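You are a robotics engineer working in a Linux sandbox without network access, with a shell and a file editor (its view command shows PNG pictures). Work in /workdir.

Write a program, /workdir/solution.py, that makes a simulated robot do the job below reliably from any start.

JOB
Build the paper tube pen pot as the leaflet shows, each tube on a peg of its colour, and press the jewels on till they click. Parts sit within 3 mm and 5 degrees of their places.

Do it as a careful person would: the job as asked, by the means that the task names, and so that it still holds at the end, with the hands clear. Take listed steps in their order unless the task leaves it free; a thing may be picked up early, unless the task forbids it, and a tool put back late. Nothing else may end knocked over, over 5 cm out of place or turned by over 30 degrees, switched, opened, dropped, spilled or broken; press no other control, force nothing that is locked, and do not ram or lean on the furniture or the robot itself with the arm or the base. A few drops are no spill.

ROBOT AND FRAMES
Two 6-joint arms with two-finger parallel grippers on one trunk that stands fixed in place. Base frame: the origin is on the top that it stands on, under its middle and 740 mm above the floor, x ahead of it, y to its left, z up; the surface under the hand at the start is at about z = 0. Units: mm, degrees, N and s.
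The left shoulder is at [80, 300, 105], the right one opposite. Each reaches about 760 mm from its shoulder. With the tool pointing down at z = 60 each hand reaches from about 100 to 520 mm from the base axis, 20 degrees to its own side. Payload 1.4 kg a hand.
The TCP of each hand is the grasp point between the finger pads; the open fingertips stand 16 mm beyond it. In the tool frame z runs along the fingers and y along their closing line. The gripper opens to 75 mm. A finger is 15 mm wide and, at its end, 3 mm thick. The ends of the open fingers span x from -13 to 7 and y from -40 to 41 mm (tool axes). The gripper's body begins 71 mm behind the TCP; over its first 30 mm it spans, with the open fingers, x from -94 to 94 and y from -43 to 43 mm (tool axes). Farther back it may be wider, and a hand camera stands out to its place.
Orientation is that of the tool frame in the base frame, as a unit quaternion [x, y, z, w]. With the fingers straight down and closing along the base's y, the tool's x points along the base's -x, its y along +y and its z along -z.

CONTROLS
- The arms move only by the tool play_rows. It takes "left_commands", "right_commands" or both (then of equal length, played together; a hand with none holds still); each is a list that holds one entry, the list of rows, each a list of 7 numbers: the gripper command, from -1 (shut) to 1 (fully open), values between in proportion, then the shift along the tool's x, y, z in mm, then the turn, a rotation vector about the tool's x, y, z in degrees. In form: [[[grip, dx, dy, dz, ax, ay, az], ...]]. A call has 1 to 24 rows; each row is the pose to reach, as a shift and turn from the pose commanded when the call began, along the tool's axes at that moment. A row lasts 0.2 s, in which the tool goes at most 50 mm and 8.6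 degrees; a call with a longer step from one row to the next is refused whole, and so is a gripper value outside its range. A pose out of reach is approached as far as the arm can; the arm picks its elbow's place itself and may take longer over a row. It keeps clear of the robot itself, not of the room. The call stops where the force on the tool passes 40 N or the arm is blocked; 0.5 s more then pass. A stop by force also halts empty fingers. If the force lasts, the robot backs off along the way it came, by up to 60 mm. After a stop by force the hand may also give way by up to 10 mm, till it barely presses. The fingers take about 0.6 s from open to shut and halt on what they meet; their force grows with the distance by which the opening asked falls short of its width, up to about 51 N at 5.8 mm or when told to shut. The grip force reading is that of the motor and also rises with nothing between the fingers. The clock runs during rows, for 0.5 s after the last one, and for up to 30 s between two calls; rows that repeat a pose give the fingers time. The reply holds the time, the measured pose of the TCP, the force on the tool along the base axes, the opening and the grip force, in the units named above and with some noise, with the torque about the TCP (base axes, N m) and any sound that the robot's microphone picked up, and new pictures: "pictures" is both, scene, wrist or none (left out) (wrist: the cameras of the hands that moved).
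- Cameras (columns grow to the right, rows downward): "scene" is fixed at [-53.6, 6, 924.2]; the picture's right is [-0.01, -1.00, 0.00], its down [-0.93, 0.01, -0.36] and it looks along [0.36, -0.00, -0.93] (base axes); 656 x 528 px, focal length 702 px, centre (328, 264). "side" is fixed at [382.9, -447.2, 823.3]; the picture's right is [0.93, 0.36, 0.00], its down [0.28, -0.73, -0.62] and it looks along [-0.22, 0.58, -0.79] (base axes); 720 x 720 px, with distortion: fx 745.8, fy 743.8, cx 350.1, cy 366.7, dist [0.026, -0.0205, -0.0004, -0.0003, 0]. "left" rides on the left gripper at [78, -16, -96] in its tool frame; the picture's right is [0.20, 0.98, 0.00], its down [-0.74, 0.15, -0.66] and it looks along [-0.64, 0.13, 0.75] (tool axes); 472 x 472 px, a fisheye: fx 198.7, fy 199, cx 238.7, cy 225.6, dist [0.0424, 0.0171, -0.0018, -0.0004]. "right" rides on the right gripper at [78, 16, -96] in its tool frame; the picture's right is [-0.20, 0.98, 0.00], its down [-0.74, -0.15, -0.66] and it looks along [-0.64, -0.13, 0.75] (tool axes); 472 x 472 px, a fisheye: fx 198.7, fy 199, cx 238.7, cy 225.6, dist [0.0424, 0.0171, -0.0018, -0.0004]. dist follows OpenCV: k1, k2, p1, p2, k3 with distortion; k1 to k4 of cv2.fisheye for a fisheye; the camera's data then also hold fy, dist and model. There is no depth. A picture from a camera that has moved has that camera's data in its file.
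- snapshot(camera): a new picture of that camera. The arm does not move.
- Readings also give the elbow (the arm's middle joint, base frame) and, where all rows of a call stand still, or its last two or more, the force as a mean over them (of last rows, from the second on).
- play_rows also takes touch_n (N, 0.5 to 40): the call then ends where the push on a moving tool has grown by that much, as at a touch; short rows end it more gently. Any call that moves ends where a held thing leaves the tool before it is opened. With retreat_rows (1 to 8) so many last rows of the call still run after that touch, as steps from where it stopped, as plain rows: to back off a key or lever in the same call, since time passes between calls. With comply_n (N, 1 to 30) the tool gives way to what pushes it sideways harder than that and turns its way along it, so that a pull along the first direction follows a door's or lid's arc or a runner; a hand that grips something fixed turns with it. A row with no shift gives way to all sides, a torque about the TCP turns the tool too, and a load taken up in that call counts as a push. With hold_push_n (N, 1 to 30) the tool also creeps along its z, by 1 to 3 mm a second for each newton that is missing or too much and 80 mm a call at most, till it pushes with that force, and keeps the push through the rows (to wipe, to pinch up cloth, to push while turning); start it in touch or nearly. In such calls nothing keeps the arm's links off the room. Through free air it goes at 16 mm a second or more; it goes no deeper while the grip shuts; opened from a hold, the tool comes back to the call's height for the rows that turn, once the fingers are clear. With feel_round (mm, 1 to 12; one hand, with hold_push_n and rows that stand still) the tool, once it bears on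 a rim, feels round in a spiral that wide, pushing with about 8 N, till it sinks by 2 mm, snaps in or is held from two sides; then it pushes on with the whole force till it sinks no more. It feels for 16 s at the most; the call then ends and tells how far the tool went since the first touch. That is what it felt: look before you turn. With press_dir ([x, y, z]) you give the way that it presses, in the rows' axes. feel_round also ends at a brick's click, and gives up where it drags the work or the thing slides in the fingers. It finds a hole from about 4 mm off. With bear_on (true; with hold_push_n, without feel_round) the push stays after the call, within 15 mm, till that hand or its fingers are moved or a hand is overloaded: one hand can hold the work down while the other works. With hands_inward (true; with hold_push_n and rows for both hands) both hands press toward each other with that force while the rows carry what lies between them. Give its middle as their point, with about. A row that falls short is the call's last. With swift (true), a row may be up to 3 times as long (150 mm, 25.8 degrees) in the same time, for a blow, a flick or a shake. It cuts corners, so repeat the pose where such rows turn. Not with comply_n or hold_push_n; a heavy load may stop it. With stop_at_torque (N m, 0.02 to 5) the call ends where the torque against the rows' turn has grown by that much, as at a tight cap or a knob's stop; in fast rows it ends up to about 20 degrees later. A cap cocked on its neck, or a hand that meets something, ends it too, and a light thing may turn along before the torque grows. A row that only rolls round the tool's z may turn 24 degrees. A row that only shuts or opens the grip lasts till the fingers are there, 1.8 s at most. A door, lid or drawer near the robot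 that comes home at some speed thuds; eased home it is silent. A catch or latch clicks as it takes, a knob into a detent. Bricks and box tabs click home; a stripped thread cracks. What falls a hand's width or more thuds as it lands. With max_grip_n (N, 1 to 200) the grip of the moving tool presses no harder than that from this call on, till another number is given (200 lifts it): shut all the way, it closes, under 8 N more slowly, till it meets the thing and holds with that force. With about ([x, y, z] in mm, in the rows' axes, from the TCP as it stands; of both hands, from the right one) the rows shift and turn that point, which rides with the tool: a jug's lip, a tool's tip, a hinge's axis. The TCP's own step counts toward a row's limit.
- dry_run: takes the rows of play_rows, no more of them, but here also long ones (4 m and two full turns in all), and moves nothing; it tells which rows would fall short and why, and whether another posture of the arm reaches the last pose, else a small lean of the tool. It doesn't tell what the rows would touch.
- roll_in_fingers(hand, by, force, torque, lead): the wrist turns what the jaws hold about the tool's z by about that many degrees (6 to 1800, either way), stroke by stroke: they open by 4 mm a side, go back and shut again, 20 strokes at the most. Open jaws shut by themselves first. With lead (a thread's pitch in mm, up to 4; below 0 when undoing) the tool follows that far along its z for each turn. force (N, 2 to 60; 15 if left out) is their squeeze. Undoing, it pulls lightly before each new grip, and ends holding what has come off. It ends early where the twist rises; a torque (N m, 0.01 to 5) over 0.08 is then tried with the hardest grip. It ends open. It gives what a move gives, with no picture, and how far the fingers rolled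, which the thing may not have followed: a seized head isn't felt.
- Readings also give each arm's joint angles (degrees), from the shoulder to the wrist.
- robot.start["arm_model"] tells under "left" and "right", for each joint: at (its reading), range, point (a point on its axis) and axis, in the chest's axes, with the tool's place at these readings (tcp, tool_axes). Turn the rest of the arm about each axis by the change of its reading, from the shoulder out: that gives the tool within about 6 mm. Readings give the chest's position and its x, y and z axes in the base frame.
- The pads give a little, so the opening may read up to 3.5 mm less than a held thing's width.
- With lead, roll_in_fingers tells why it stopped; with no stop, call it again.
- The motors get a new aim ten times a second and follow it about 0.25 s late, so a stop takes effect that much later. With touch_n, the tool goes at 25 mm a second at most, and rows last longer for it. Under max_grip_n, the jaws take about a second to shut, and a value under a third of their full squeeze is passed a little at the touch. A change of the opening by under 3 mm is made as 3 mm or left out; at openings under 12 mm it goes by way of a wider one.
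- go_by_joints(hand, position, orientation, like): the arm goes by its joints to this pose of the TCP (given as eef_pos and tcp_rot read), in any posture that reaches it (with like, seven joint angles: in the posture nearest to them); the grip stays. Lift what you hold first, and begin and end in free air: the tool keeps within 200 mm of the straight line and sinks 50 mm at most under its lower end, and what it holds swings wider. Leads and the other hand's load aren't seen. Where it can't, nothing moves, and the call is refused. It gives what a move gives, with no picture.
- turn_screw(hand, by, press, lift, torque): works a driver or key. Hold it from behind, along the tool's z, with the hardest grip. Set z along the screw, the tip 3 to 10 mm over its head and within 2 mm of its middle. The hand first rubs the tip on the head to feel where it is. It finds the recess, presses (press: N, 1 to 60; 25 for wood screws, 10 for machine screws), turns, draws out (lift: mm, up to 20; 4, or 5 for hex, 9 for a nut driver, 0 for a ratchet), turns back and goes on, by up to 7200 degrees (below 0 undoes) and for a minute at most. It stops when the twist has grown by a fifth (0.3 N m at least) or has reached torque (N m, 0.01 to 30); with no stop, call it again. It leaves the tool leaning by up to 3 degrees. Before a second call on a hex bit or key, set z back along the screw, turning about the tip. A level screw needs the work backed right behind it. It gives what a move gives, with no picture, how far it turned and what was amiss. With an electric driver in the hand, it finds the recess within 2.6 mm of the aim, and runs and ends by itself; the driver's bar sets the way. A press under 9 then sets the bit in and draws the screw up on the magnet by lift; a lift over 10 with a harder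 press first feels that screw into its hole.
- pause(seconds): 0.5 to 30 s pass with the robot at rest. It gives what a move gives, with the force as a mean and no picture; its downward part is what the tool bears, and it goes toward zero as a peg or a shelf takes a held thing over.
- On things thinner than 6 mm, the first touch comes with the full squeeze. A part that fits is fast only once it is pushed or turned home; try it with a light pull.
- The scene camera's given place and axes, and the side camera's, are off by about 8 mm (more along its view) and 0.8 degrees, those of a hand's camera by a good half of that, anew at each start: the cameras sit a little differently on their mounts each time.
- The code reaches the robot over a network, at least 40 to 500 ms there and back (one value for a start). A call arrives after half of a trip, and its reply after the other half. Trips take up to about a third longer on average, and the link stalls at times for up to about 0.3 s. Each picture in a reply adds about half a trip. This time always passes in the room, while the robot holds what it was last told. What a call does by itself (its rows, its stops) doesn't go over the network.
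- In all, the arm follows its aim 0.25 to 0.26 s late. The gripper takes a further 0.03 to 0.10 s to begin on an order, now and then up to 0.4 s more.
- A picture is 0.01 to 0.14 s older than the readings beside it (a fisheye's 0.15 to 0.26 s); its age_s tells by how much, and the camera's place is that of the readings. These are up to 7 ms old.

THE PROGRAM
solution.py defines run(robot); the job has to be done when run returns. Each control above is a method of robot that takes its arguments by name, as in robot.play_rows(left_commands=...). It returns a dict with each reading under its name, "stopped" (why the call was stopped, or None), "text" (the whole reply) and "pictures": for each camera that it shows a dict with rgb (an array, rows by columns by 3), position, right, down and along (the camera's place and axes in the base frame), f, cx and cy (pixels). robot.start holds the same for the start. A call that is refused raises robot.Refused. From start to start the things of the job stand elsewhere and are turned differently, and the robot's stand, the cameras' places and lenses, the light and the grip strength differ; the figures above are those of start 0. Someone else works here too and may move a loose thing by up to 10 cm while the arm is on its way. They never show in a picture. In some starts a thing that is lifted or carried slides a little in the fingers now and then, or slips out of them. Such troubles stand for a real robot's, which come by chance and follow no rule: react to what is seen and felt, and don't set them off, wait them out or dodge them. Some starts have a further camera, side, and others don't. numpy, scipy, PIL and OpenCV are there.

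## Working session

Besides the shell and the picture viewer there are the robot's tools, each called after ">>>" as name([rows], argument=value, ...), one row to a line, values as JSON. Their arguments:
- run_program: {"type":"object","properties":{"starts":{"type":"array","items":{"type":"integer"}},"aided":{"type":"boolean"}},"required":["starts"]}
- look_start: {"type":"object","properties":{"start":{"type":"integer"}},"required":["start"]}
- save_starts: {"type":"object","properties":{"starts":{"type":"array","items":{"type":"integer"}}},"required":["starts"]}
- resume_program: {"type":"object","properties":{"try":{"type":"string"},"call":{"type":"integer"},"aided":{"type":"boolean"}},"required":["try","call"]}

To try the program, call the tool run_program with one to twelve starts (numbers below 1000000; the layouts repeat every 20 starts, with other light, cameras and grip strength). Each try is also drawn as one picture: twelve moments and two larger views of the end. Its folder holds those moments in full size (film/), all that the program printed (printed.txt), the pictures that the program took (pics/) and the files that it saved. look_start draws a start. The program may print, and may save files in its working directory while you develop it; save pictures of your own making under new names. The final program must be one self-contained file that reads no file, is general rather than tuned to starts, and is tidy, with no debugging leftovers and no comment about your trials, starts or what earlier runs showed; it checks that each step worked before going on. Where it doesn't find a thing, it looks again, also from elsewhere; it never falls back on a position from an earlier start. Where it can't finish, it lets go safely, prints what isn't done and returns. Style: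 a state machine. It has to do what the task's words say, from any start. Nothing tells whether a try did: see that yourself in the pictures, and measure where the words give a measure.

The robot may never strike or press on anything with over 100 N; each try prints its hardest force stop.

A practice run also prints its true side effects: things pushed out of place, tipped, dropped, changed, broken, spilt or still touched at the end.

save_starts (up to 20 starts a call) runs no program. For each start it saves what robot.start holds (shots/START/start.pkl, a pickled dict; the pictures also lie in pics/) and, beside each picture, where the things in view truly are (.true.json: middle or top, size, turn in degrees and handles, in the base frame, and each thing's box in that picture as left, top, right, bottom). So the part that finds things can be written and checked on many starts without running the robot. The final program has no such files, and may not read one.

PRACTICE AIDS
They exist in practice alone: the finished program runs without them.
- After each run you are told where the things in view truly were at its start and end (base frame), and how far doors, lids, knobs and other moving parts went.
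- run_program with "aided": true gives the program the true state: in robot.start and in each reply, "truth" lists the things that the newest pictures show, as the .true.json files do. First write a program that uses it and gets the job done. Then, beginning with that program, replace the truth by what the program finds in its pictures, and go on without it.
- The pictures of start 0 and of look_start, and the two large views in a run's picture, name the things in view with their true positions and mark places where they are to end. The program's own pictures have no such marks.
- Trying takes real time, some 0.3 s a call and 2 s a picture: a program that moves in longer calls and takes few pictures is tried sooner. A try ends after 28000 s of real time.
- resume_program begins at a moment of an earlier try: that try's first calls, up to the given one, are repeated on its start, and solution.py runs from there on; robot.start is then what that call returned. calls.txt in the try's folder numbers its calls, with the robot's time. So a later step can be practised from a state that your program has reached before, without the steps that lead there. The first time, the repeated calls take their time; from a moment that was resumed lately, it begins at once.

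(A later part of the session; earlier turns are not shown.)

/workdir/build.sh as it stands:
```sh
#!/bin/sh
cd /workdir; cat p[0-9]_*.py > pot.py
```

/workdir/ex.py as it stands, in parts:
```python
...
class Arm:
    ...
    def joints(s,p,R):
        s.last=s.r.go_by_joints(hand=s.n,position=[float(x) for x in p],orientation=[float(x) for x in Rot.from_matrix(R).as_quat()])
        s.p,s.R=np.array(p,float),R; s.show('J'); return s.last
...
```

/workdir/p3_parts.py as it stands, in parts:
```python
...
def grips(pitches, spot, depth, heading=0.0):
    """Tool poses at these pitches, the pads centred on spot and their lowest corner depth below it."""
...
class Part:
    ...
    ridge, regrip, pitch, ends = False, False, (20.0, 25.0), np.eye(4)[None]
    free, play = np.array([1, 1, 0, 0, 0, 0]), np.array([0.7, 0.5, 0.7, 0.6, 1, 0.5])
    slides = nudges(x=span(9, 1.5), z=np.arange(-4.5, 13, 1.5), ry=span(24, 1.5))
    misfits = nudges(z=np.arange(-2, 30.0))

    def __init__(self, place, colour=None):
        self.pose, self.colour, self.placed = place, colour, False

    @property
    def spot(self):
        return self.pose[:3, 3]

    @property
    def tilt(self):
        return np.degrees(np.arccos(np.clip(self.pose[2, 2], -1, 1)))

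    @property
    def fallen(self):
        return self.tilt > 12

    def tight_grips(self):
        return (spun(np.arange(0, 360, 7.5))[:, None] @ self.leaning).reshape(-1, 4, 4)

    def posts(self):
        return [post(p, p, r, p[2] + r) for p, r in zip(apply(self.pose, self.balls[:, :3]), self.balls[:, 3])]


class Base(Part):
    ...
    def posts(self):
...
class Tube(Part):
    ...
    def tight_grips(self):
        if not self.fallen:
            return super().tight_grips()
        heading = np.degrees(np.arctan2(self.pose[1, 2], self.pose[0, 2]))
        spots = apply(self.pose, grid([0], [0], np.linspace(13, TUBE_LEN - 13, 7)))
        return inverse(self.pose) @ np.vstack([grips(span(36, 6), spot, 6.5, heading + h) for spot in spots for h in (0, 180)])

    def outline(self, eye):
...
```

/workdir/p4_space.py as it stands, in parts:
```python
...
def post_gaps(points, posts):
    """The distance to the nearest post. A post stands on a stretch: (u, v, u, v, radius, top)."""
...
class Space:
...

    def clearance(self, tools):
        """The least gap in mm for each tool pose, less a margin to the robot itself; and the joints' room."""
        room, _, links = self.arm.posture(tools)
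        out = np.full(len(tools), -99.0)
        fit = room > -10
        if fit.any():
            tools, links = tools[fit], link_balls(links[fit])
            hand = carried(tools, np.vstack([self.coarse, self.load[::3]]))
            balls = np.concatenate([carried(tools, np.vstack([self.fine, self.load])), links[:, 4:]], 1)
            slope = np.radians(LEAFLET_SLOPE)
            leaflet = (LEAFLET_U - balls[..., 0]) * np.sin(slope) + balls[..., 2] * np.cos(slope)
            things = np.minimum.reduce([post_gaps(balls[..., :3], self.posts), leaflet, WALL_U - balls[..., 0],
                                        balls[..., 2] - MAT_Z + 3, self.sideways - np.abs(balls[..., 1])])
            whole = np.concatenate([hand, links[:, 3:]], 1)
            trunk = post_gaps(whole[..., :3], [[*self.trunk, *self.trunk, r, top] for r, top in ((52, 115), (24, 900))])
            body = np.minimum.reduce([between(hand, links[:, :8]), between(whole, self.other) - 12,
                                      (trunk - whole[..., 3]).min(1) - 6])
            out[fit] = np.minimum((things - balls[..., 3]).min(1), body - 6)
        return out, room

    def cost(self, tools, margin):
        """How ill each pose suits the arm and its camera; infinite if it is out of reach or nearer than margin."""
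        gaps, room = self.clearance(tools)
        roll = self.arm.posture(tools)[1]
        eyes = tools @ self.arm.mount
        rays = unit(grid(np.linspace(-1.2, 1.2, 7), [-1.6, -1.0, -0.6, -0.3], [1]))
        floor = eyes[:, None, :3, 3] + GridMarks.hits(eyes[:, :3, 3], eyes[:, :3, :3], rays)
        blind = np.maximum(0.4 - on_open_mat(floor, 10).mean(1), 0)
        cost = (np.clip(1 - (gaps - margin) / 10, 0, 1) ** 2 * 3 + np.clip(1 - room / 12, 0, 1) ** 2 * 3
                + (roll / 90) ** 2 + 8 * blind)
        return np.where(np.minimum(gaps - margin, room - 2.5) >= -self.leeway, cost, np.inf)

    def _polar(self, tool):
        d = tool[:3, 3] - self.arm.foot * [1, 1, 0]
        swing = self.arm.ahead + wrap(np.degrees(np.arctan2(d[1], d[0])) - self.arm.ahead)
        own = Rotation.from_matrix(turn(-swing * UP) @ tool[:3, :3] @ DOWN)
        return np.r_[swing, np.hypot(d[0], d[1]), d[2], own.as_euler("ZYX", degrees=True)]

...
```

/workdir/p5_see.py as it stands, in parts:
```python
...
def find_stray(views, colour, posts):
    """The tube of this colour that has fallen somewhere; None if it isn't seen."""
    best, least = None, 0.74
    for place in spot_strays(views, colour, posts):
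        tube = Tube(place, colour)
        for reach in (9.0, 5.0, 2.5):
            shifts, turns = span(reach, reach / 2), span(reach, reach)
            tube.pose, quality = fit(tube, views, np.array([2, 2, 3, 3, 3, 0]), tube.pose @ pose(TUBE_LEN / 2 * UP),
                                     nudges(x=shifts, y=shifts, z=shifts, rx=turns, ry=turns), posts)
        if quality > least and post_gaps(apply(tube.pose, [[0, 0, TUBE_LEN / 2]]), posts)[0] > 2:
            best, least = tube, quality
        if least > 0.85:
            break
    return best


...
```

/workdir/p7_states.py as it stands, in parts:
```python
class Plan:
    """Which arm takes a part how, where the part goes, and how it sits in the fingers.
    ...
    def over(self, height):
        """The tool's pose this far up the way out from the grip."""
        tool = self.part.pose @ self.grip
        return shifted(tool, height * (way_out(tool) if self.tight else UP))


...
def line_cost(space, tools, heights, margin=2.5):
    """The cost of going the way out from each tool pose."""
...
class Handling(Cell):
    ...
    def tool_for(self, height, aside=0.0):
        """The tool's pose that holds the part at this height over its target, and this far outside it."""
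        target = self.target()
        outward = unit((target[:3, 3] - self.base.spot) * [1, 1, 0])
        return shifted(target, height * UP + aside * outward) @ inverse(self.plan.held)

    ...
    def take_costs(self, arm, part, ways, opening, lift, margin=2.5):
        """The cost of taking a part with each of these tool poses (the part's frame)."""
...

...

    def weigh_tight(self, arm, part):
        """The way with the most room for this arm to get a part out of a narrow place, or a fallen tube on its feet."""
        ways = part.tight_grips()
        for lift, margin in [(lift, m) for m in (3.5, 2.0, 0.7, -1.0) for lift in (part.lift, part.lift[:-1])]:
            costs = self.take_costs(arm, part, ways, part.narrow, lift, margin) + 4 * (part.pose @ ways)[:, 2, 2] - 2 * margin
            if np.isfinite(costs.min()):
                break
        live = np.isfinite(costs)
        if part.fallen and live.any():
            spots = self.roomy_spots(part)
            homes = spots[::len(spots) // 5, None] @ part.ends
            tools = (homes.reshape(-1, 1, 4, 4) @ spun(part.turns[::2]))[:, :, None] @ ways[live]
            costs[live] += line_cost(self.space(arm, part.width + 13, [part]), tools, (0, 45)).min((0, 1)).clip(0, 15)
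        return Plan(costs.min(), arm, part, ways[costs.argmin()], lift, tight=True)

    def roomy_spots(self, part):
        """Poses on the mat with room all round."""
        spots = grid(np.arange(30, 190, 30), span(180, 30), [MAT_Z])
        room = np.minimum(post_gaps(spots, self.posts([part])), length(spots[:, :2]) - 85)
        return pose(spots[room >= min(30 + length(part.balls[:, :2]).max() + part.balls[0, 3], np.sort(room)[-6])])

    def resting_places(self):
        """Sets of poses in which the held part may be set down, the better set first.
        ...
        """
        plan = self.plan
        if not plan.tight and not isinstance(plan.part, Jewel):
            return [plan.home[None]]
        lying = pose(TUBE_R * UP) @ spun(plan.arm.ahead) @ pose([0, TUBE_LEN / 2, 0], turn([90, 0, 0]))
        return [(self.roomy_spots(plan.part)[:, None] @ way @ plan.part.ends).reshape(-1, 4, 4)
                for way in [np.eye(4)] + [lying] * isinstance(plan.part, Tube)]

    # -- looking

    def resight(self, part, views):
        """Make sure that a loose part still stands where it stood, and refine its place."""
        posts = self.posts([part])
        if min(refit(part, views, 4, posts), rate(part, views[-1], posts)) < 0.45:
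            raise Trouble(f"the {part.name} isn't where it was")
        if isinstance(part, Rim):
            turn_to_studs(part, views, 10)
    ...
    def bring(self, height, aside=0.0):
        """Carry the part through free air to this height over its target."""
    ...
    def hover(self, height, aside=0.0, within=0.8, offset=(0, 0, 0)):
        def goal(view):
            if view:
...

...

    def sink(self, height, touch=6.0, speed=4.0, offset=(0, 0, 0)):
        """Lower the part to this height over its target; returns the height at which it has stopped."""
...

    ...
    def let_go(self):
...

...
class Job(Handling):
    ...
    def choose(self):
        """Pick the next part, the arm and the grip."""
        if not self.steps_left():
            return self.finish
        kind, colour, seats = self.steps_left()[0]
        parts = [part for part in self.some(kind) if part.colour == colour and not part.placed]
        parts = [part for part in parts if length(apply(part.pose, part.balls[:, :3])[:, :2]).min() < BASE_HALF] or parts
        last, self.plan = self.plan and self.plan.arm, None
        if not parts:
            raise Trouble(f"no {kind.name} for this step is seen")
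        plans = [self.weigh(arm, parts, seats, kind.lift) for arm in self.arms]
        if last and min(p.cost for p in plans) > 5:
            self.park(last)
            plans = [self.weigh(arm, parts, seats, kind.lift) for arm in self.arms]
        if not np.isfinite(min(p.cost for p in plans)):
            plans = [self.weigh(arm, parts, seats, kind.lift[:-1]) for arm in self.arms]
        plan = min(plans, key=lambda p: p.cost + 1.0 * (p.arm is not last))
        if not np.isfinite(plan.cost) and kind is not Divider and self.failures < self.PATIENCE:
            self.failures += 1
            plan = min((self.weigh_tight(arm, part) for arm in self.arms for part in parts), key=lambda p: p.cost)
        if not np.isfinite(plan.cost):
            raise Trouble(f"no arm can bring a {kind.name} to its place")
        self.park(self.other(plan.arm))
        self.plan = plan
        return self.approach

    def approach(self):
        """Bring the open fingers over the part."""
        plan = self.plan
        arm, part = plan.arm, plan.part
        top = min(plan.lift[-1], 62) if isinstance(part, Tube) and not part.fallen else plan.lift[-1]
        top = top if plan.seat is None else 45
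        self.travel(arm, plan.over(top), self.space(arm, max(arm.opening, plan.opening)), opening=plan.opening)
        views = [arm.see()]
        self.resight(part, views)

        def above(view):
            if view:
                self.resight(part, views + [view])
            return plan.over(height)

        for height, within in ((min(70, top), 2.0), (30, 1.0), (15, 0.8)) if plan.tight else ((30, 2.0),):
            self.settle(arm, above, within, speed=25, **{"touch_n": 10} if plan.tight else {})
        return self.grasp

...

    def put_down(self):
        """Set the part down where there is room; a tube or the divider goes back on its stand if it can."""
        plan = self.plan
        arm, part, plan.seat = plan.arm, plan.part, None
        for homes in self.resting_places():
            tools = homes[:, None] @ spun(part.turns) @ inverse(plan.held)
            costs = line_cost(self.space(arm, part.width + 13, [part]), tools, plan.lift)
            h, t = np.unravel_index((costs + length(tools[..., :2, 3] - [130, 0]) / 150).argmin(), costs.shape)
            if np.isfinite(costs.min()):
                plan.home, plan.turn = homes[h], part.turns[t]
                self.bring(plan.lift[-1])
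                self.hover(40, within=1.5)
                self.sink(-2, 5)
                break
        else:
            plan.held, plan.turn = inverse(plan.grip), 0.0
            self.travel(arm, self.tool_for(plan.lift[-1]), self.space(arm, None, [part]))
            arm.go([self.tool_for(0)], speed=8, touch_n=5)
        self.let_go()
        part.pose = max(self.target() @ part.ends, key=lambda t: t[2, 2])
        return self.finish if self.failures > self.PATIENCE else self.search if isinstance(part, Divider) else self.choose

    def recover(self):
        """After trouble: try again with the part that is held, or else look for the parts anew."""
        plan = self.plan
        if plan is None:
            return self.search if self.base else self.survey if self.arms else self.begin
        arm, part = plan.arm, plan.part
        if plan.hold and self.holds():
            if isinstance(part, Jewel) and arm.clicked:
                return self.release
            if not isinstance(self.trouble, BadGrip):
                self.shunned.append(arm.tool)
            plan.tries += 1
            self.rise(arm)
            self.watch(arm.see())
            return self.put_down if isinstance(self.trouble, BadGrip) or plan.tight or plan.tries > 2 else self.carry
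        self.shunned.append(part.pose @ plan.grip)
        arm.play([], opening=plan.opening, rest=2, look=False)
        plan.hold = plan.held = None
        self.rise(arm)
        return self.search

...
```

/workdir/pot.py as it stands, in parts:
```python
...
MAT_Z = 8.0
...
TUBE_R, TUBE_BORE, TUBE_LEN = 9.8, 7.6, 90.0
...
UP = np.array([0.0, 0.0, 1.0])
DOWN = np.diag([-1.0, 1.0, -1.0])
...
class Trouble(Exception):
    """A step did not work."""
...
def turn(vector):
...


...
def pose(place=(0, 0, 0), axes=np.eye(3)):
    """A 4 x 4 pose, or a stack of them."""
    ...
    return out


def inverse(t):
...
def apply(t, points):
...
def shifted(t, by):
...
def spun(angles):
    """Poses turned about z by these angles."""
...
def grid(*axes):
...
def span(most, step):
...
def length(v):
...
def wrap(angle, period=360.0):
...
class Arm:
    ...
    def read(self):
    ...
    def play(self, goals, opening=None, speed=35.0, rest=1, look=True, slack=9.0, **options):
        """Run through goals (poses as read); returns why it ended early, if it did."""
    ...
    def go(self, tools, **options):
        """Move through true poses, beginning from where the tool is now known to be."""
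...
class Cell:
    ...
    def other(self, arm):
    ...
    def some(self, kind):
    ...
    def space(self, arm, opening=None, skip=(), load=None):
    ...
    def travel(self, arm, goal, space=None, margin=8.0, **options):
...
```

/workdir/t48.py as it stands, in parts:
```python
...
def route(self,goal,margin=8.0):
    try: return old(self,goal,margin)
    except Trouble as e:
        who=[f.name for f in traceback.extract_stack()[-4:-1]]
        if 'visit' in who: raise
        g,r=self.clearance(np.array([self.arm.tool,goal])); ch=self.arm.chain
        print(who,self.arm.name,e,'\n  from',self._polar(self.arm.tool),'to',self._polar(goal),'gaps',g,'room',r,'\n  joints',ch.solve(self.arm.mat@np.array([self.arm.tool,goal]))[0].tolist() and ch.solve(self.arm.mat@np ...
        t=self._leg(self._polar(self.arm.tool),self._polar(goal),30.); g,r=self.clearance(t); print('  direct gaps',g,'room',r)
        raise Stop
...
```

```bash
cd /workdir && python - <<'E'
def sub(f,a,b,n=1):
    s=open(f).read(); assert s.count(a)==n,(f,a,s.count(a)); open(f,'w').write(s.replace(a,b))
s=open('p4_space.py').read()
a=s.index('    def _polar('); 
s=s[:a]+'''    def _polar(self, tool, order="ZYX"):
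        d = tool[:3, 3] - self.arm.foot * [1, 1, 0]
        swing = self.arm.ahead + wrap(np.degrees(np.arctan2(d[1], d[0])) - self.arm.ahead)
        own = Rotation.from_matrix(turn(-swing * UP) @ tool[:3, :3] @ DOWN).as_euler(order, degrees=True)
        return np.r_[swing, np.hypot(d[0], d[1]), d[2], own[[order.index(k) for k in "ZYX"]]]

    def tools_at(self, polar, order="ZYX"):
        """Tool poses from (swing, reach, height, heading off the swing, minus pitch, lean), turned in this order."""
        own = Rotation.from_euler(order, polar[:, [3 + "ZYX".index(k) for k in order]], degrees=True).as_matrix()
        return shifted(spun(polar[:, 0]) @ pose(polar[:, [1, 1, 2]] * [1, 0, 1], own @ DOWN), self.arm.foot * [1, 1, 0])

    def _leg(self, a, b, step, order):
        size = np.abs(b - a) * [np.radians(max(a[1], b[1])), 1, 1, 2.2, 2.2, 2.2]
        count = int(max(length(size[:3]), length(size[3:])) / step) + 1
        return self.tools_at(a + np.arange(1, count + 1)[:, None] / count * (b - a), order)

    def _ways(self, goal):
        """Ways to goal, the plainest first: those that keep a held part upright, and those that suit the wrist's joints."""
        ends = {order: (self._polar(self.arm.tool, order), self._polar(goal, order)) for order in ("ZYX", "YXZ")}
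        for order, (start, end) in ends.items():
            yield [start, end], order
            for rise, pitch in grid([0, 15, 30, 50, 75, 105], [0, 12, 24]):
                top = max(start[2], end[2]) + rise
                yield [start] + [np.r_[c[:2], top, c[3], c[4] - pitch, c[5]] for c in (start, end)] + [end], order
        chance = np.random.default_rng(0)
        for spread in np.linspace(0.4, 1.6, 300):
            jolts = chance.normal(size=(3, 6)) * [8, 35, 35, 20, 10, 0] * spread + [0, 0, 25, 0, -8, 0]
            for order, (start, end) in ends.items():
                yield [start, start + jolts[0] * 0.6, (start + end) / 2 + jolts[1], end + jolts[2] * 0.6, end], order

    def route(self, goal, margin=8.0):
        """Tool poses that lead clear of everything from where the tool is to goal."""
        gaps, rooms = self.clearance(np.array([self.arm.tool, goal]))
        if rooms[1] < 0:
            raise Trouble("that place is out of reach")
        tight, cramped = np.minimum(gaps - 1, margin), min(rooms.min() - 0.5, 2)
        for way, order in self._ways(goal):
            for i, (a, b) in enumerate(zip(way[:-1], way[1:])):
                tools = self._leg(a, b, 9.0, order)
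                need = np.full(len(tools), margin)
                for k, leg in ((0, 0), (1, len(way) - 2)):
                    if i == leg:
                        off = length(tools[:, :3, 3] - (self.arm.tool, goal)[k][:3, 3])
                        need = np.minimum(need, tight[k] + 0.4 * np.maximum(off - 30, 0))
                gaps, rooms = self.clearance(tools)
                if (gaps < need).any() or rooms.min() < cramped:
                    break
            else:
                legs = [self._leg(a, b, 30.0, order) for a, b in zip(way[:-1], way[1:]) if np.abs(a - b).max() > 0.1]
                return [t for leg in legs for t in (*leg, leg[-1])]
        raise Trouble("there is no free way")
'''
open('p4_space.py','w').write(s)
sub('p7_states.py','''        self.travel(arm, plan.over(top), self.space(arm, max(arm.opening, plan.opening)), opening=plan.opening)
''','''        if arm.opening > plan.opening + 12:
            arm.play([], opening=plan.opening, rest=3, look=False)
        self.travel(arm, plan.over(top), self.space(arm, max(arm.opening, plan.opening)), opening=plan.opening)
''')
sub('p7_states.py','''            plan = min((self.weigh_tight(arm, part) for arm in self.arms for part in parts), key=lambda p: p.cost)
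''','''            plan = self.make_room(parts)
''')
sub('p7_states.py','''    def roomy_spots(self, part):''','''    def make_room(self, parts):
        """A tight plan for one of these parts, or else for the nearest loose tube that may be in its way."""
        middle = apply(parts[0].pose, parts[0].high / 2 * UP)
        others = sorted((t for t in self.some(Tube) if not t.placed and t not in parts), key=lambda t: length(t.spot - middle))
        for group in [parts] + [[tube] for tube in others[:2]]:
            plan = min((self.weigh_tight(arm, part) for arm in self.arms for part in group), key=lambda p: p.cost)
            if np.isfinite(plan.cost):
                break
        return plan

    def roomy_spots(self, part):''')
E
./build.sh; sed -i 's/self._polar(goal),30.)/self._polar(goal),30.,"YXZ")/' t48.py
(FALL=1 python t47.py 2 0 1 4 6 7 9 > v/o1.txt &  FALL=1 python t47.py 2 11 12 13 14 15 16 19 > v/o2.txt; wait); cat v/o1.txt v/o2.txt
```

```text
2 0 ttt SLIP-FALL[  3. 142.] ASIDE(l-11 [ 90. -90.]) ASIDE(r-10 [150. -90.]) ASIDE(l14 lying [ 61. 195.]) ASIDE(r-6 [ 180. -150.]) ttttttttt r d j j SLIP[ 94. -92.] j j DONE 
2 1 SLIP-FALL[31. 83.] ttt ASIDE(l-11 [150.  90.]) ASIDE(l-10 [180.  30.]) ASIDE(l-9 [ 90. 120.]) ASIDE(l-11 [ 90. 120.]) ASIDE(l-11 [ 90. 120.]) ASIDE(l-11 [ 90. 120.]) ASIDE(l-11 [ 90. 120.]) ASIDE(l-11 [ 90. 120.]) ASIDE(l-11 [ 90. 120.]) LEFT slip 
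2 4 tt SLIP-FALL[ -39. -137.] t ASIDE(l1 [ 120. -150.]) ttttttttt r d j MOVE[ 69. -74.] j j j DONE 
2 6 t SLIP-FALL[ 10. -85.] tt ASIDE(r6 lying [  92. -105.]) ASIDE(r-8 [120. -90.]) tttttt SLIP-FALL[ 22. 132.] tt ASIDE(l-2 [180. -60.]) t r d j j j j DONE 
2 7 tt SLIP-FALL[ 32. 165.] t ASIDE(r16 lying [ 57. -89.]) ASIDE(r-7 [120. -90.]) ttt SLIP-FALL[  43. -160.] t ASIDE(l-5 [180.   0.]) ttttt r d j j j j DONE 
2 9 SLIP-FALL[ 42. 137.] ttt ASIDE(l-11 [ 17. 117.]) ASIDE(l-11 [ 17. 117.]) ASIDE(l-11 [ 17. 117.]) ASIDE(l-11 [ 17. 117.]) ASIDE(l-11 [ 17. 117.]) ASIDE(l-11 [ 17. 117.]) ASIDE(l-11 [ 17. 117.]) ASIDE(l-11 [ 17. 117.]) ASIDE(l-11 [ 17. 117.]) LEFT slip 
2 11 ttttttttt SLIP-FALL[-5. 90.] t SLIP-FALL[ -65. -161.] ASIDE(r-2 [120. -90.]) t ASIDE(l3 [ 150. -120.]) t r d j j MOVE[179. -67.] j ASIDE(r-8 [150. -60.]) j DONE 
2 12 tttttt SLIP-FALL[ 0. 83.] t ASIDE(r-10 [120. -90.]) ASIDE(l-10 [180.  60.]) ASIDE(l-10 [180.  60.]) ASIDE(l-10 [180.  60.]) ASIDE(l-10 [180.  60.]) ASIDE(l-10 [180.  60.]) ASIDE(l-10 [180.  60.]) ASIDE(l-10 [180.  60.]) ASIDE(l-10 [180.  60.]) LEFT slip 
2 13 tttttt SLIP-FALL[ -11. -160.] t ASIDE(r7 lying [ 151. -135.]) ASIDE(r-7 [120. -90.]) SLIP-FALL[101. -50.] ASIDE(l-11 [  90. -120.]) ASIDE(l-11 [  90. -120.]) ASIDE(l-11 [  90. -120.]) ASIDE(l-11 [  90. -120.]) ASIDE(l-11 [  90. -120.]) ASIDE(l-11 [  90. -120.]) LEFT slip 
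2 14 tttttttttt SLIP-FALL[ -2. 136.] t ASIDE(l7 lying [ 41. 121.]) ASIDE(l7 lying [ 41. 121.]) ASIDE(l7 lying [ 41. 121.]) ASIDE(l7 lying [ 41. 121.]) ASIDE(l7 lying [ 41. 121.]) ASIDE(l7 lying [ 41. 121.]) ASIDE(l7 lying [ 41. 121.]) ASIDE(l7 lying [ 41. 121.]) ASIDE(l7 lying [ 41. 121.]) LEFT slip 
2 15 ttt SLIP-FALL[-17. -97.] ASIDE(l13 lying [  89. -105.]) ASIDE(r-6 [ 120. -180.]) ttt SLIP-FALL[ 7. 98.] t ASIDE(l6 lying [ 52. 100.]) ASIDE(l6 lying [ 52. 100.]) ASIDE(l6 lying [ 52. 100.]) ASIDE(l6 lying [ 52. 100.]) ASIDE(l6 lying [ 52. 100.]) ASIDE(l6 lying [ 52. 100.]) ASIDE(l6 lying [ 52. 100.]) ASIDE(l6 lying [ 52. 100.]) ASIDE(l6 lying [ 52. 100.]) LEFT slip 
2 16 tt SLIP-FALL[-34. -83.] t ASIDE(r0 [ 120. -180.]) ttttttttt r d j j SLIP[ 74. -42.] j ASIDE(r-6 [180.   0.]) j DONE 
2 19 ttttttt SLIP-FALL[ 4. 91.] ASIDE(l-9 [180.  30.]) ASIDE(l12 [ 150. -180.]) t SLIP-FALL[141.  26.] ttt !!no arm can bring a tube to its place !!no arm can bring a tube to its place !!no arm can bring a tube to its place !!no arm can bring a tube to its place LEFT no arm can bring a tube to its place 
```

```bash
cd /workdir && python - <<'E'
def sub(f,a,b,n=1):
    s=open(f).read(); assert s.count(a)==n,(f,a,s.count(a)); open(f,'w').write(s.replace(a,b))
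s=open('p7_states.py').read()
a=s.index('    def weigh_tight('); b=s.index('    # -- looking')
s=s[:a]+'''    def resting_places(self, arm, part):
        """Poses on the mat with room all round; a fallen tube may also lie across before the robot, handy to stand up."""
        spots = grid(np.arange(30, 190, 30), span(180, 30), [MAT_Z])
        room = np.min([post_gaps(spots, self.posts([part])), length(spots[:, :2]) - 85]
                      + [length(spots - other.middle) - 80 for other in self.parts if other.fallen and other is not part], 0)
        spots = pose(spots[room >= min(30 + length(part.balls[:, :2]).max() + part.balls[0, 3], np.sort(room)[-6])])
        if part.fallen and isinstance(part, Tube):
            lying = spots @ spun(arm.ahead) @ pose([0, TUBE_LEN / 2, TUBE_R], turn([90, 0, 0]))
            spots = np.vstack([spots, lying])[:, None] @ part.ends
        return (spots[..., None, :, :] @ spun(part.turns)).reshape(-1, 4, 4)

    def rest_costs(self, arm, part, homes, ways, heights):
        """For each of these tool poses (the part's frame), the cost of setting the part down in each of the homes."""
        costs = line_cost(self.space(arm, part.width + 13, [part]), homes @ ways[:, None], heights)
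        return costs + length(homes[:, :2, 3] - [130, 0]) / 150 + 15 * (np.abs(homes[:, 2, 2]) < 0.5)

    def weigh_tight(self, arm, part):
        """The way with the most room for this arm to get a part out of a narrow place, or a fallen tube on its feet."""
        ways, homes = part.tight_grips(), self.chance.permutation(self.resting_places(arm, part))[:300]
        bias = self.rest_costs(arm, part, homes, ways[0], part.lift[:-1]).min(1) / 2 + 4 * (part.pose @ ways)[..., 2, 2]
        for lift, margin in [(lift, m) for m in (3.5, 2.0, 0.7, -1.0) for lift in (part.lift, part.lift[:-1])]:
            costs = self.take_costs(arm, part, ways, part.narrow, lift, margin) + bias - 2 * margin
            if np.isfinite(costs.min()):
                break
        return Plan(costs.min(), arm, part, ways.reshape(-1, 4, 4)[costs.argmin()], lift, tight=True)

    def make_room(self, parts):
        """A tight plan for one of these parts, or else for a loose tube that may be in its way."""
        others = [tube for tube in self.some(Tube) if not tube.placed and tube not in parts]
        others.sort(key=lambda tube: length(tube.spot - parts[0].middle))
        for group in [parts] + [[tube] for tube in others[:2]]:
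            plan = min((self.weigh_tight(arm, part) for arm in self.arms for part in group), key=lambda p: p.cost)
            if np.isfinite(plan.cost):
                break
        return plan

'''+s[b:]
a=s.index('    def put_down('); b=s.index('    def recover(')
s=s[:a]+'''    def put_down(self):
        """Set the part down where there is room; after a bad grip, any but a jewel goes back to where it stood."""
        plan = self.plan
        arm, part, plan.seat, plan.turn = plan.arm, plan.part, None, 0.0
        if plan.tight or isinstance(part, Jewel):
            homes, heights = self.resting_places(arm, part), part.lift[:-1]
        else:
            homes, heights = plan.home @ spun(part.turns), plan.lift
        costs = self.rest_costs(arm, part, homes, inverse(plan.held)[None], heights)
        if np.isfinite(costs.min()):
            plan.home = homes[costs.argmin()]
            self.bring(heights[-1])
            self.hover(40, within=1.5)
            self.sink(-2, 5)
        else:
            plan.held = inverse(plan.grip)
            self.shunned.append(plan.home @ plan.grip)
            self.travel(arm, self.tool_for(plan.lift[-1]), self.space(arm, None, [part]))
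            arm.go([self.tool_for(0)], speed=8, touch_n=5)
        self.let_go()
        part.pose = max(plan.home @ part.ends, key=lambda t: t[2, 2])
        return self.finish if self.failures > self.PATIENCE else self.search if isinstance(part, Divider) else self.choose

'''+s[b:]
open('p7_states.py','w').write(s)
sub('p3_parts.py','''        return (spun(np.arange(0, 360, 7.5))[:, None] @ self.leaning).reshape(-1, 4, 4)
''','''        return spun(np.arange(0, 360, 7.5))[:, None] @ self.leaning
''')
sub('p3_parts.py','''np.linspace(13, TUBE_LEN - 13, 7)))
        return inverse(self.pose) @ np.vstack([grips(span(36, 6), spot, 6.5, heading + h) for spot in spots for h in (0, 180)])
''','''np.linspace(13, TUBE_LEN - 13, 5)))
        tools = np.vstack([grips(span(36, 6), spot, 6.5, heading + side) for spot in spots for side in (0, 180)])
        return inverse(self.pose) @ tools[None]
''')
sub('p3_parts.py','''    @property
    def tilt(self):''','''    @property
    def middle(self):
        return apply(self.pose, self.high / 2 * UP)

    @property
    def tilt(self):''')
sub('p5_see.py','post_gaps(apply(tube.pose, [[0, 0, TUBE_LEN / 2]]), posts)[0] > 2','post_gaps(tube.middle[None], posts)[0] > 2')
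sub('p4_space.py','''    def clearance(self, tools):''','''    def clearance(self, tools, least_room=-10.0):''')
sub('p4_space.py','fit = room > -10','fit = room > least_room')
sub('p4_space.py','''        gaps, room = self.clearance(tools)
        roll''','''        gaps, room = self.clearance(tools, 0.0)
        roll''')
E
./build.sh; time (FALL=1 python t47.py 2 0 1 4 6 7 9 > v/o1.txt &  FALL=1 python t47.py 2 11 12 13 14 15 16 19 > v/o2.txt; wait); cat v/o1.txt v/o2.txt
```

```text
2 0 ttt SLIP-FALL[  3. 142.] ASIDE(l-10 [150. -90.]) ASIDE(r-9 [ 90. -90.]) ASIDE(r11 lying [ 61. 165.]) ASIDE(l-5 [ 60. 180.]) ttttttttt r d j j SLIP[ 94. -92.] j j DONE 
2 1 SLIP-FALL[31. 83.] ttt ASIDE(l-11 [180.   0.]) ASIDE(l-10 [150.  60.]) ASIDE(l-9 [150. -60.]) ASIDE(l-10 [150.  60.]) ASIDE(l-10 [150.  60.]) ASIDE(l-10 [150.  60.]) ASIDE(l-10 [150.  60.]) ASIDE(l-10 [150.  60.]) ASIDE(l-10 [150.  60.]) LEFT slip 
2 4 tt SLIP-FALL[ -39. -137.] t ASIDE(l1 [ 120. -150.]) ttttttttt r d j MOVE[ 69. -74.] j j j DONE 
2 6 t SLIP-FALL[ 10. -85.] tt ASIDE(r1 lying [  92. -135.]) ASIDE(r-8 [180. -30.]) tttttt SLIP-FALL[ 22. 132.] tt ASIDE(l-4 [120. -90.]) t r d j j j j DONE 
2 7 tt SLIP-FALL[ 32. 165.] t ASIDE(l11 lying [ 87. -89.]) ASIDE(r-1 lying [ 87. -89.]) ASIDE(r-7 [180.   0.]) ttt SLIP-FALL[  10. -194.] t ASIDE(r-10 [180.   0.]) ASIDE(r-10 [150.  60.]) ASIDE(r10 lying [ 87. -89.]) ASIDE(r-7 [120. -90.]) ttttt r d j j j j DONE 
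2 9 SLIP-FALL[ 42. 137.] ttt ASIDE(l-10 [180. -30.]) ASIDE(r-3 [  90. -150.]) tttttttt SLIP-FALL[ 35. 183.] !!no arm can bring a tube to its place ASIDE(l5 lying [179.  15.]) ASIDE(r-7 [180. -60.]) t r d j j j j DONE 
2 11 ttttttttt SLIP-FALL[-5. 90.] t SLIP-FALL[ -65. -161.] ASIDE(r-3 [  90. -120.]) t ASIDE(l3 [ 150. -120.]) t r d j j MOVE[179. -67.] j ASIDE(r-7 [180. -30.]) j DONE 
2 12 tttttt SLIP-FALL[ 0. 83.] t ASIDE(r-10 [120. -90.]) ASIDE(l-10 [180.  60.]) ASIDE(l-10 [180.  60.]) ASIDE(l-10 [180.  60.]) ASIDE(l-10 [180.  60.]) ASIDE(l-10 [180.  60.]) ASIDE(l-10 [180.  60.]) ASIDE(l-10 [180.  60.]) ASIDE(l-10 [180.  60.]) LEFT slip 
2 13 tttttt SLIP-FALL[ -11. -160.] t ASIDE(r3 lying [ 151. -135.]) ASIDE(r-7 [180. -30.]) SLIP-FALL[155.  28.] ASIDE(l-7 [180. -90.]) ttttt r d j j MOVE[ 59. 103.] j ASIDE(l-2 [180.   0.]) j DONE 
2 14 tttttttttt SLIP-FALL[ -2. 136.] t ASIDE(l1 lying [  89. -135.]) ASIDE(r-7 [ 120. -120.]) t MOVE[117. 182.] SLIP[89. 97.] r d j j j j DONE 
2 15 ttt SLIP-FALL[-17. -97.] ASIDE(l7 lying [  89. -105.]) ASIDE(r-6 [ 120. -180.]) ttt SLIP-FALL[ 7. 98.] t ASIDE(l4 lying [  89. -105.]) ASIDE(r-7 [ 120. -180.]) !!that place is out of reach !!that place is out of reach !!that place is out of reach ASIDE(r4 [ 120. -180.]) !!that place is out of reach !!that place is out of reach !!that place is out of reach ASIDE(r4 [ 120. -180.]) ttttt r d j j MOVE[137. 134.] j j DONE 
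2 16 tt SLIP-FALL[-34. -83.] t ASIDE(r-2 [ 120. -180.]) ttttttttt r d j j SLIP[ 74. -42.] j ASIDE(r-4 [180.   0.]) j DONE 
2 19 ttttttt SLIP-FALL[ 4. 91.] ASIDE(l-9 [180.  30.]) ASIDE(l2 [ 150. -180.]) t SLIP-FALL[141.  26.] ttt !!no arm can bring a tube to its place !!no arm can bring a tube to its place !!no arm can bring a tube to its place !!no arm can bring a tube to its place LEFT no arm can bring a tube to its place 
real	4m4.668s
user	6m35.443s
sys	0m24.336s
```

```bash
cd /workdir && ls && wc -l p[0-9]_*.py && cat build.sh dev_solution.py && cat ex3.py
```

```text
__pycache__
bak
build.sh
dbg.py
dev_solution.py
drops.py
ex.py
ex2.py
ex3.py
fake.py
fcams.pkl
held.pkl
held_set.py
hs.py
lib0.py
mats.pkl
mont.py
p1_core.py
p2_arm.py
p3_parts.py
p4_space.py
p5_see.py
p6_job.py
p7_old.txt
p7_states.py
pics
pot.py
runs
shots
solution.py
start0
summ.py
t1.py
t10.py
t11.py
t12.py
t13.py
t14.py
t15.py
t16.py
t17.py
t18.py
t19.py
t2.py
t20.py
t21.py
t22.py
t23.py
t24.py
t25.py
t26.py
t27.py
t28.py
t29.py
t3.py
t30.py
t31.py
t32.py
t33.py
t34.py
t35.py
t36.py
t37.py
t38.py
t39.py
t4.py
t40.py
t41.py
t42.py
t43.py
t44.py
t45.py
t46.py
t47.py
t48.py
t5.py
t6.py
t7.py
t8.py
t9.py
v
vis0.py
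   381 p1_core.py
   241 p2_arm.py
   216 p3_parts.py
   154 p4_space.py
   353 p5_see.py
    89 p6_job.py
   636 p7_states.py
  2070 total
#!/bin/sh
cd /workdir; cat p[0-9]_*.py > pot.py
import sys
sys.path.insert(0,'/workdir')
from ex3 import *
def run(robot):
    dev(robot,pot.run)
from pot import *
import pot, pickle, time, traceback
np.set_printoptions(suppress=True,linewidth=220,precision=1)
LOG=[]; OUT=[]; J=[None]; T=[0]; N=[0]; SNAP={}; MOVES=[]; STATE=['']; T0=time.process_time()
def say(*a): OUT.append(f'{T[0]:.0f}s #{N[0]} '+' '.join(map(str,a)))
def keep(tag,v,*extra):
    w=copy.copy(v); w.rgb=cv2.imencode('.png',v.rgb.astype(np.uint8))[1]; w.smooth=w.logs=None; w.call=N[0]; LOG.append((tag,w,None,None)+extra)
def dump():
    say('cpu',round(time.process_time()-T0))
    pickle.dump(LOG,open('log.pkl','wb')); pickle.dump(SNAP,open('snap.pkl','wb')); pickle.dump(MOVES,open('moves.pkl','wb')); open('out.txt','w').write('\n'.join(OUT)+'\n')
class P(pickle.Pickler):
    def persistent_id(self,o):
        if o is ROBOT[0]: return 'robot'
        if isinstance(o,dict) and 'rgb' in o: return 'picture'
class U(pickle.Unpickler):
    def persistent_load(self,k): return ROBOT[0] if k=='robot' else None
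ROBOT=[None]
def snap(j,state):
    import io
    b=io.BytesIO(); P(b).dump(j); SNAP[N[0]]=(state,b.getvalue())
def restore(robot,folder,call):
    import io
    ROBOT[0]=robot
    state,b=pickle.load(open(f'/workdir/runs/{folder}/snap.pkl','rb'))[call]
    j=U(io.BytesIO(b)).load(); J[0]=j; N[0]=call
    for a in j.arms:
        d=a.drift
        if not hasattr(d,'stand'):
            k=d.SPREAD*(d.weights@d.terms); d.hand=nudged(np.eye(4),k[9:15]); d.stand=nudged(pose(d.MIDDLE),k[15:])@pose(-d.MIDDLE)
    return j,state
def spy(robot):
    ROBOT[0]=robot
    play,shot=robot.play_rows,robot.snapshot
    def f(**k):
        r=play(**k); T[0]=r['time_s']; N[0]+=1
        x=[l[:150] for l in r['text'].split('\n') if not l.startswith(('left_','right_','chest','time','left joints','right joints','head pan','stops so far'))]
        n='left' if 'left_commands' in k else 'right'
        MOVES.append((N[0],STATE[0],n,k,{a:b for a,b in r.items() if a!='pictures'}))
        if x or STATE[0]=='press_on' and k['pictures']=='none': say('   TEXT',x,r[n+'_contact_force'])
        return r
    def g(**k):
        N[0]+=1; return shot(**k)
    robot.play_rows,robot.snapshot=f,g
    see=Arm.posed
    def s(self,*a,**k):
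        v=see(self,*a,**k); j=J[0]; p=j.plan
        v.read=self.read; v.arm=self.name
        keep(STATE[0],v,copy.deepcopy((j.base,j.parts,j.fixtures)),j.parts.index(p.part) if p and p.part in j.parts else None,p and p.held)
        if not v.sure: say('   grid lost',len(LOG)-1)
        return v
    Arm.posed=s
    sc=Cell.overview
    def s2(self):
        vs=sc(self); j=J[0]
        for v in vs: keep('scene',v,copy.deepcopy((j.base,j.parts,j.fixtures)),None,None)
        return vs
    Cell.overview=s2
    def wrapm(name,after,cls=Handling):
        old=getattr(cls,name)
        def g(self,*a,**k):
            pre=self.plan and self.plan.held
            r=old(self,*a,**k); after(self,pre,r,a); return r
        setattr(cls,name,g)
    sl=Hold.slide
    def sl2(self,view,posts):
        r=sl(self,view,posts); GAIN[0]=r[1]; return r
    Hold.slide=sl2
    def aw(j,pre,r,a):
        p=j.plan; st=j.target()
        say(f'    watch v{len(LOG)-1} d={gap(pre,p.held)} gain={GAIN[0]:.2f}{" SLID" if p.slid else ""} op={p.arm.opening} off={p.part.spot-st[:3,3]} tilt={p.part.tilt:.1f} F={p.arm.reading("contact_force")}')
    wrapm('watch',aw)
    def ar(j,pre,r,a): say('      rim',gap(j.seat_pose(Rim,0),j.filled[Rim,0].pose),'off',j.plan.part.spot-j.seat_pose(Jewel,j.plan.seat)[:3,3])
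    wrapm('follow_rim',ar)
    def ac(j,pre,r,a): say(f'      crown v{len(LOG)-1}',gap(r[0],j.filled[Rim,0].pose),'miss',r[1].round(1))
    wrapm('follow_crown',ac)
    def ap(j,pre,r,a): say(f'  placed v{len(LOG)-1}',gap(j.target(),j.plan.part.pose),round(r[0],2),r[1])
    wrapm('find_placed',ap)
    for name in [n for n in STATES if hasattr(Job,n)]:
        def mk(name):
            old=getattr(Job,name)
            def g(self):
                STATE[0]=name
                if name in SNAPS: snap(self,name)
                if name in HOOK: HOOK[name](self)
                try: r=old(self)
                except Exception as e:
                    say('TROUBLE in',name,repr(e),f'v{len(LOG)-1}'); raise
                p=self.plan
                if name in ('survey','search'): say(name,[(x.name[0],x.colour and x.colour[0]) for x in self.parts if x.name!='tube'],len(self.some(Tube)),f'v{len(LOG)-1}')
                if name=='choose' and p and r==self.approach:
                    t=p.part.pose@p.grip; c=self.space(p.arm)._polar(t)
                    say(f'CHOOSE {p.arm.name} {p.part.colour or ""} {p.part.name} at {p.part.spot[:2]} cost {p.cost:.1f} rel {c[3]:.0f} pitch {-c[4]:.0f}')
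                if name=='carry': say(f'  carry seat {p.seat} turn {p.turn}')
                if name in ('put_down','recover','give_up'): say('STATE',name,'->',r.__name__)
                return r
            g.__name__=name
            setattr(Job,name,g)
        mk(name)
    init=Job.__init__
    def i2(self,*a,**k): J[0]=self; self.plan=None; init(self,*a,**k)
    Job.__init__=i2
GAIN=[0]; HOOK={}
STATES=('begin','survey','choose','approach','grasp','carry','slip_on','lay_on','feed_in','slide_in','press_on','release','check','finish','recover','search','true_up','inspect','give_up','put_down','report')
SNAPS=('choose','search','recover','lay_on','feed_in','slide_in','press_on','inspect','carry','finish')
def dev(robot,go):
    spy(robot)
    try: go(robot)
    except Exception: say(traceback.format_exc()[-900:]); print(traceback.format_exc()[-120:])
    finally: dump()
def resume(robot,folder,call):
    j,state=restore(robot,folder,call); j.work(getattr(j,state))
```

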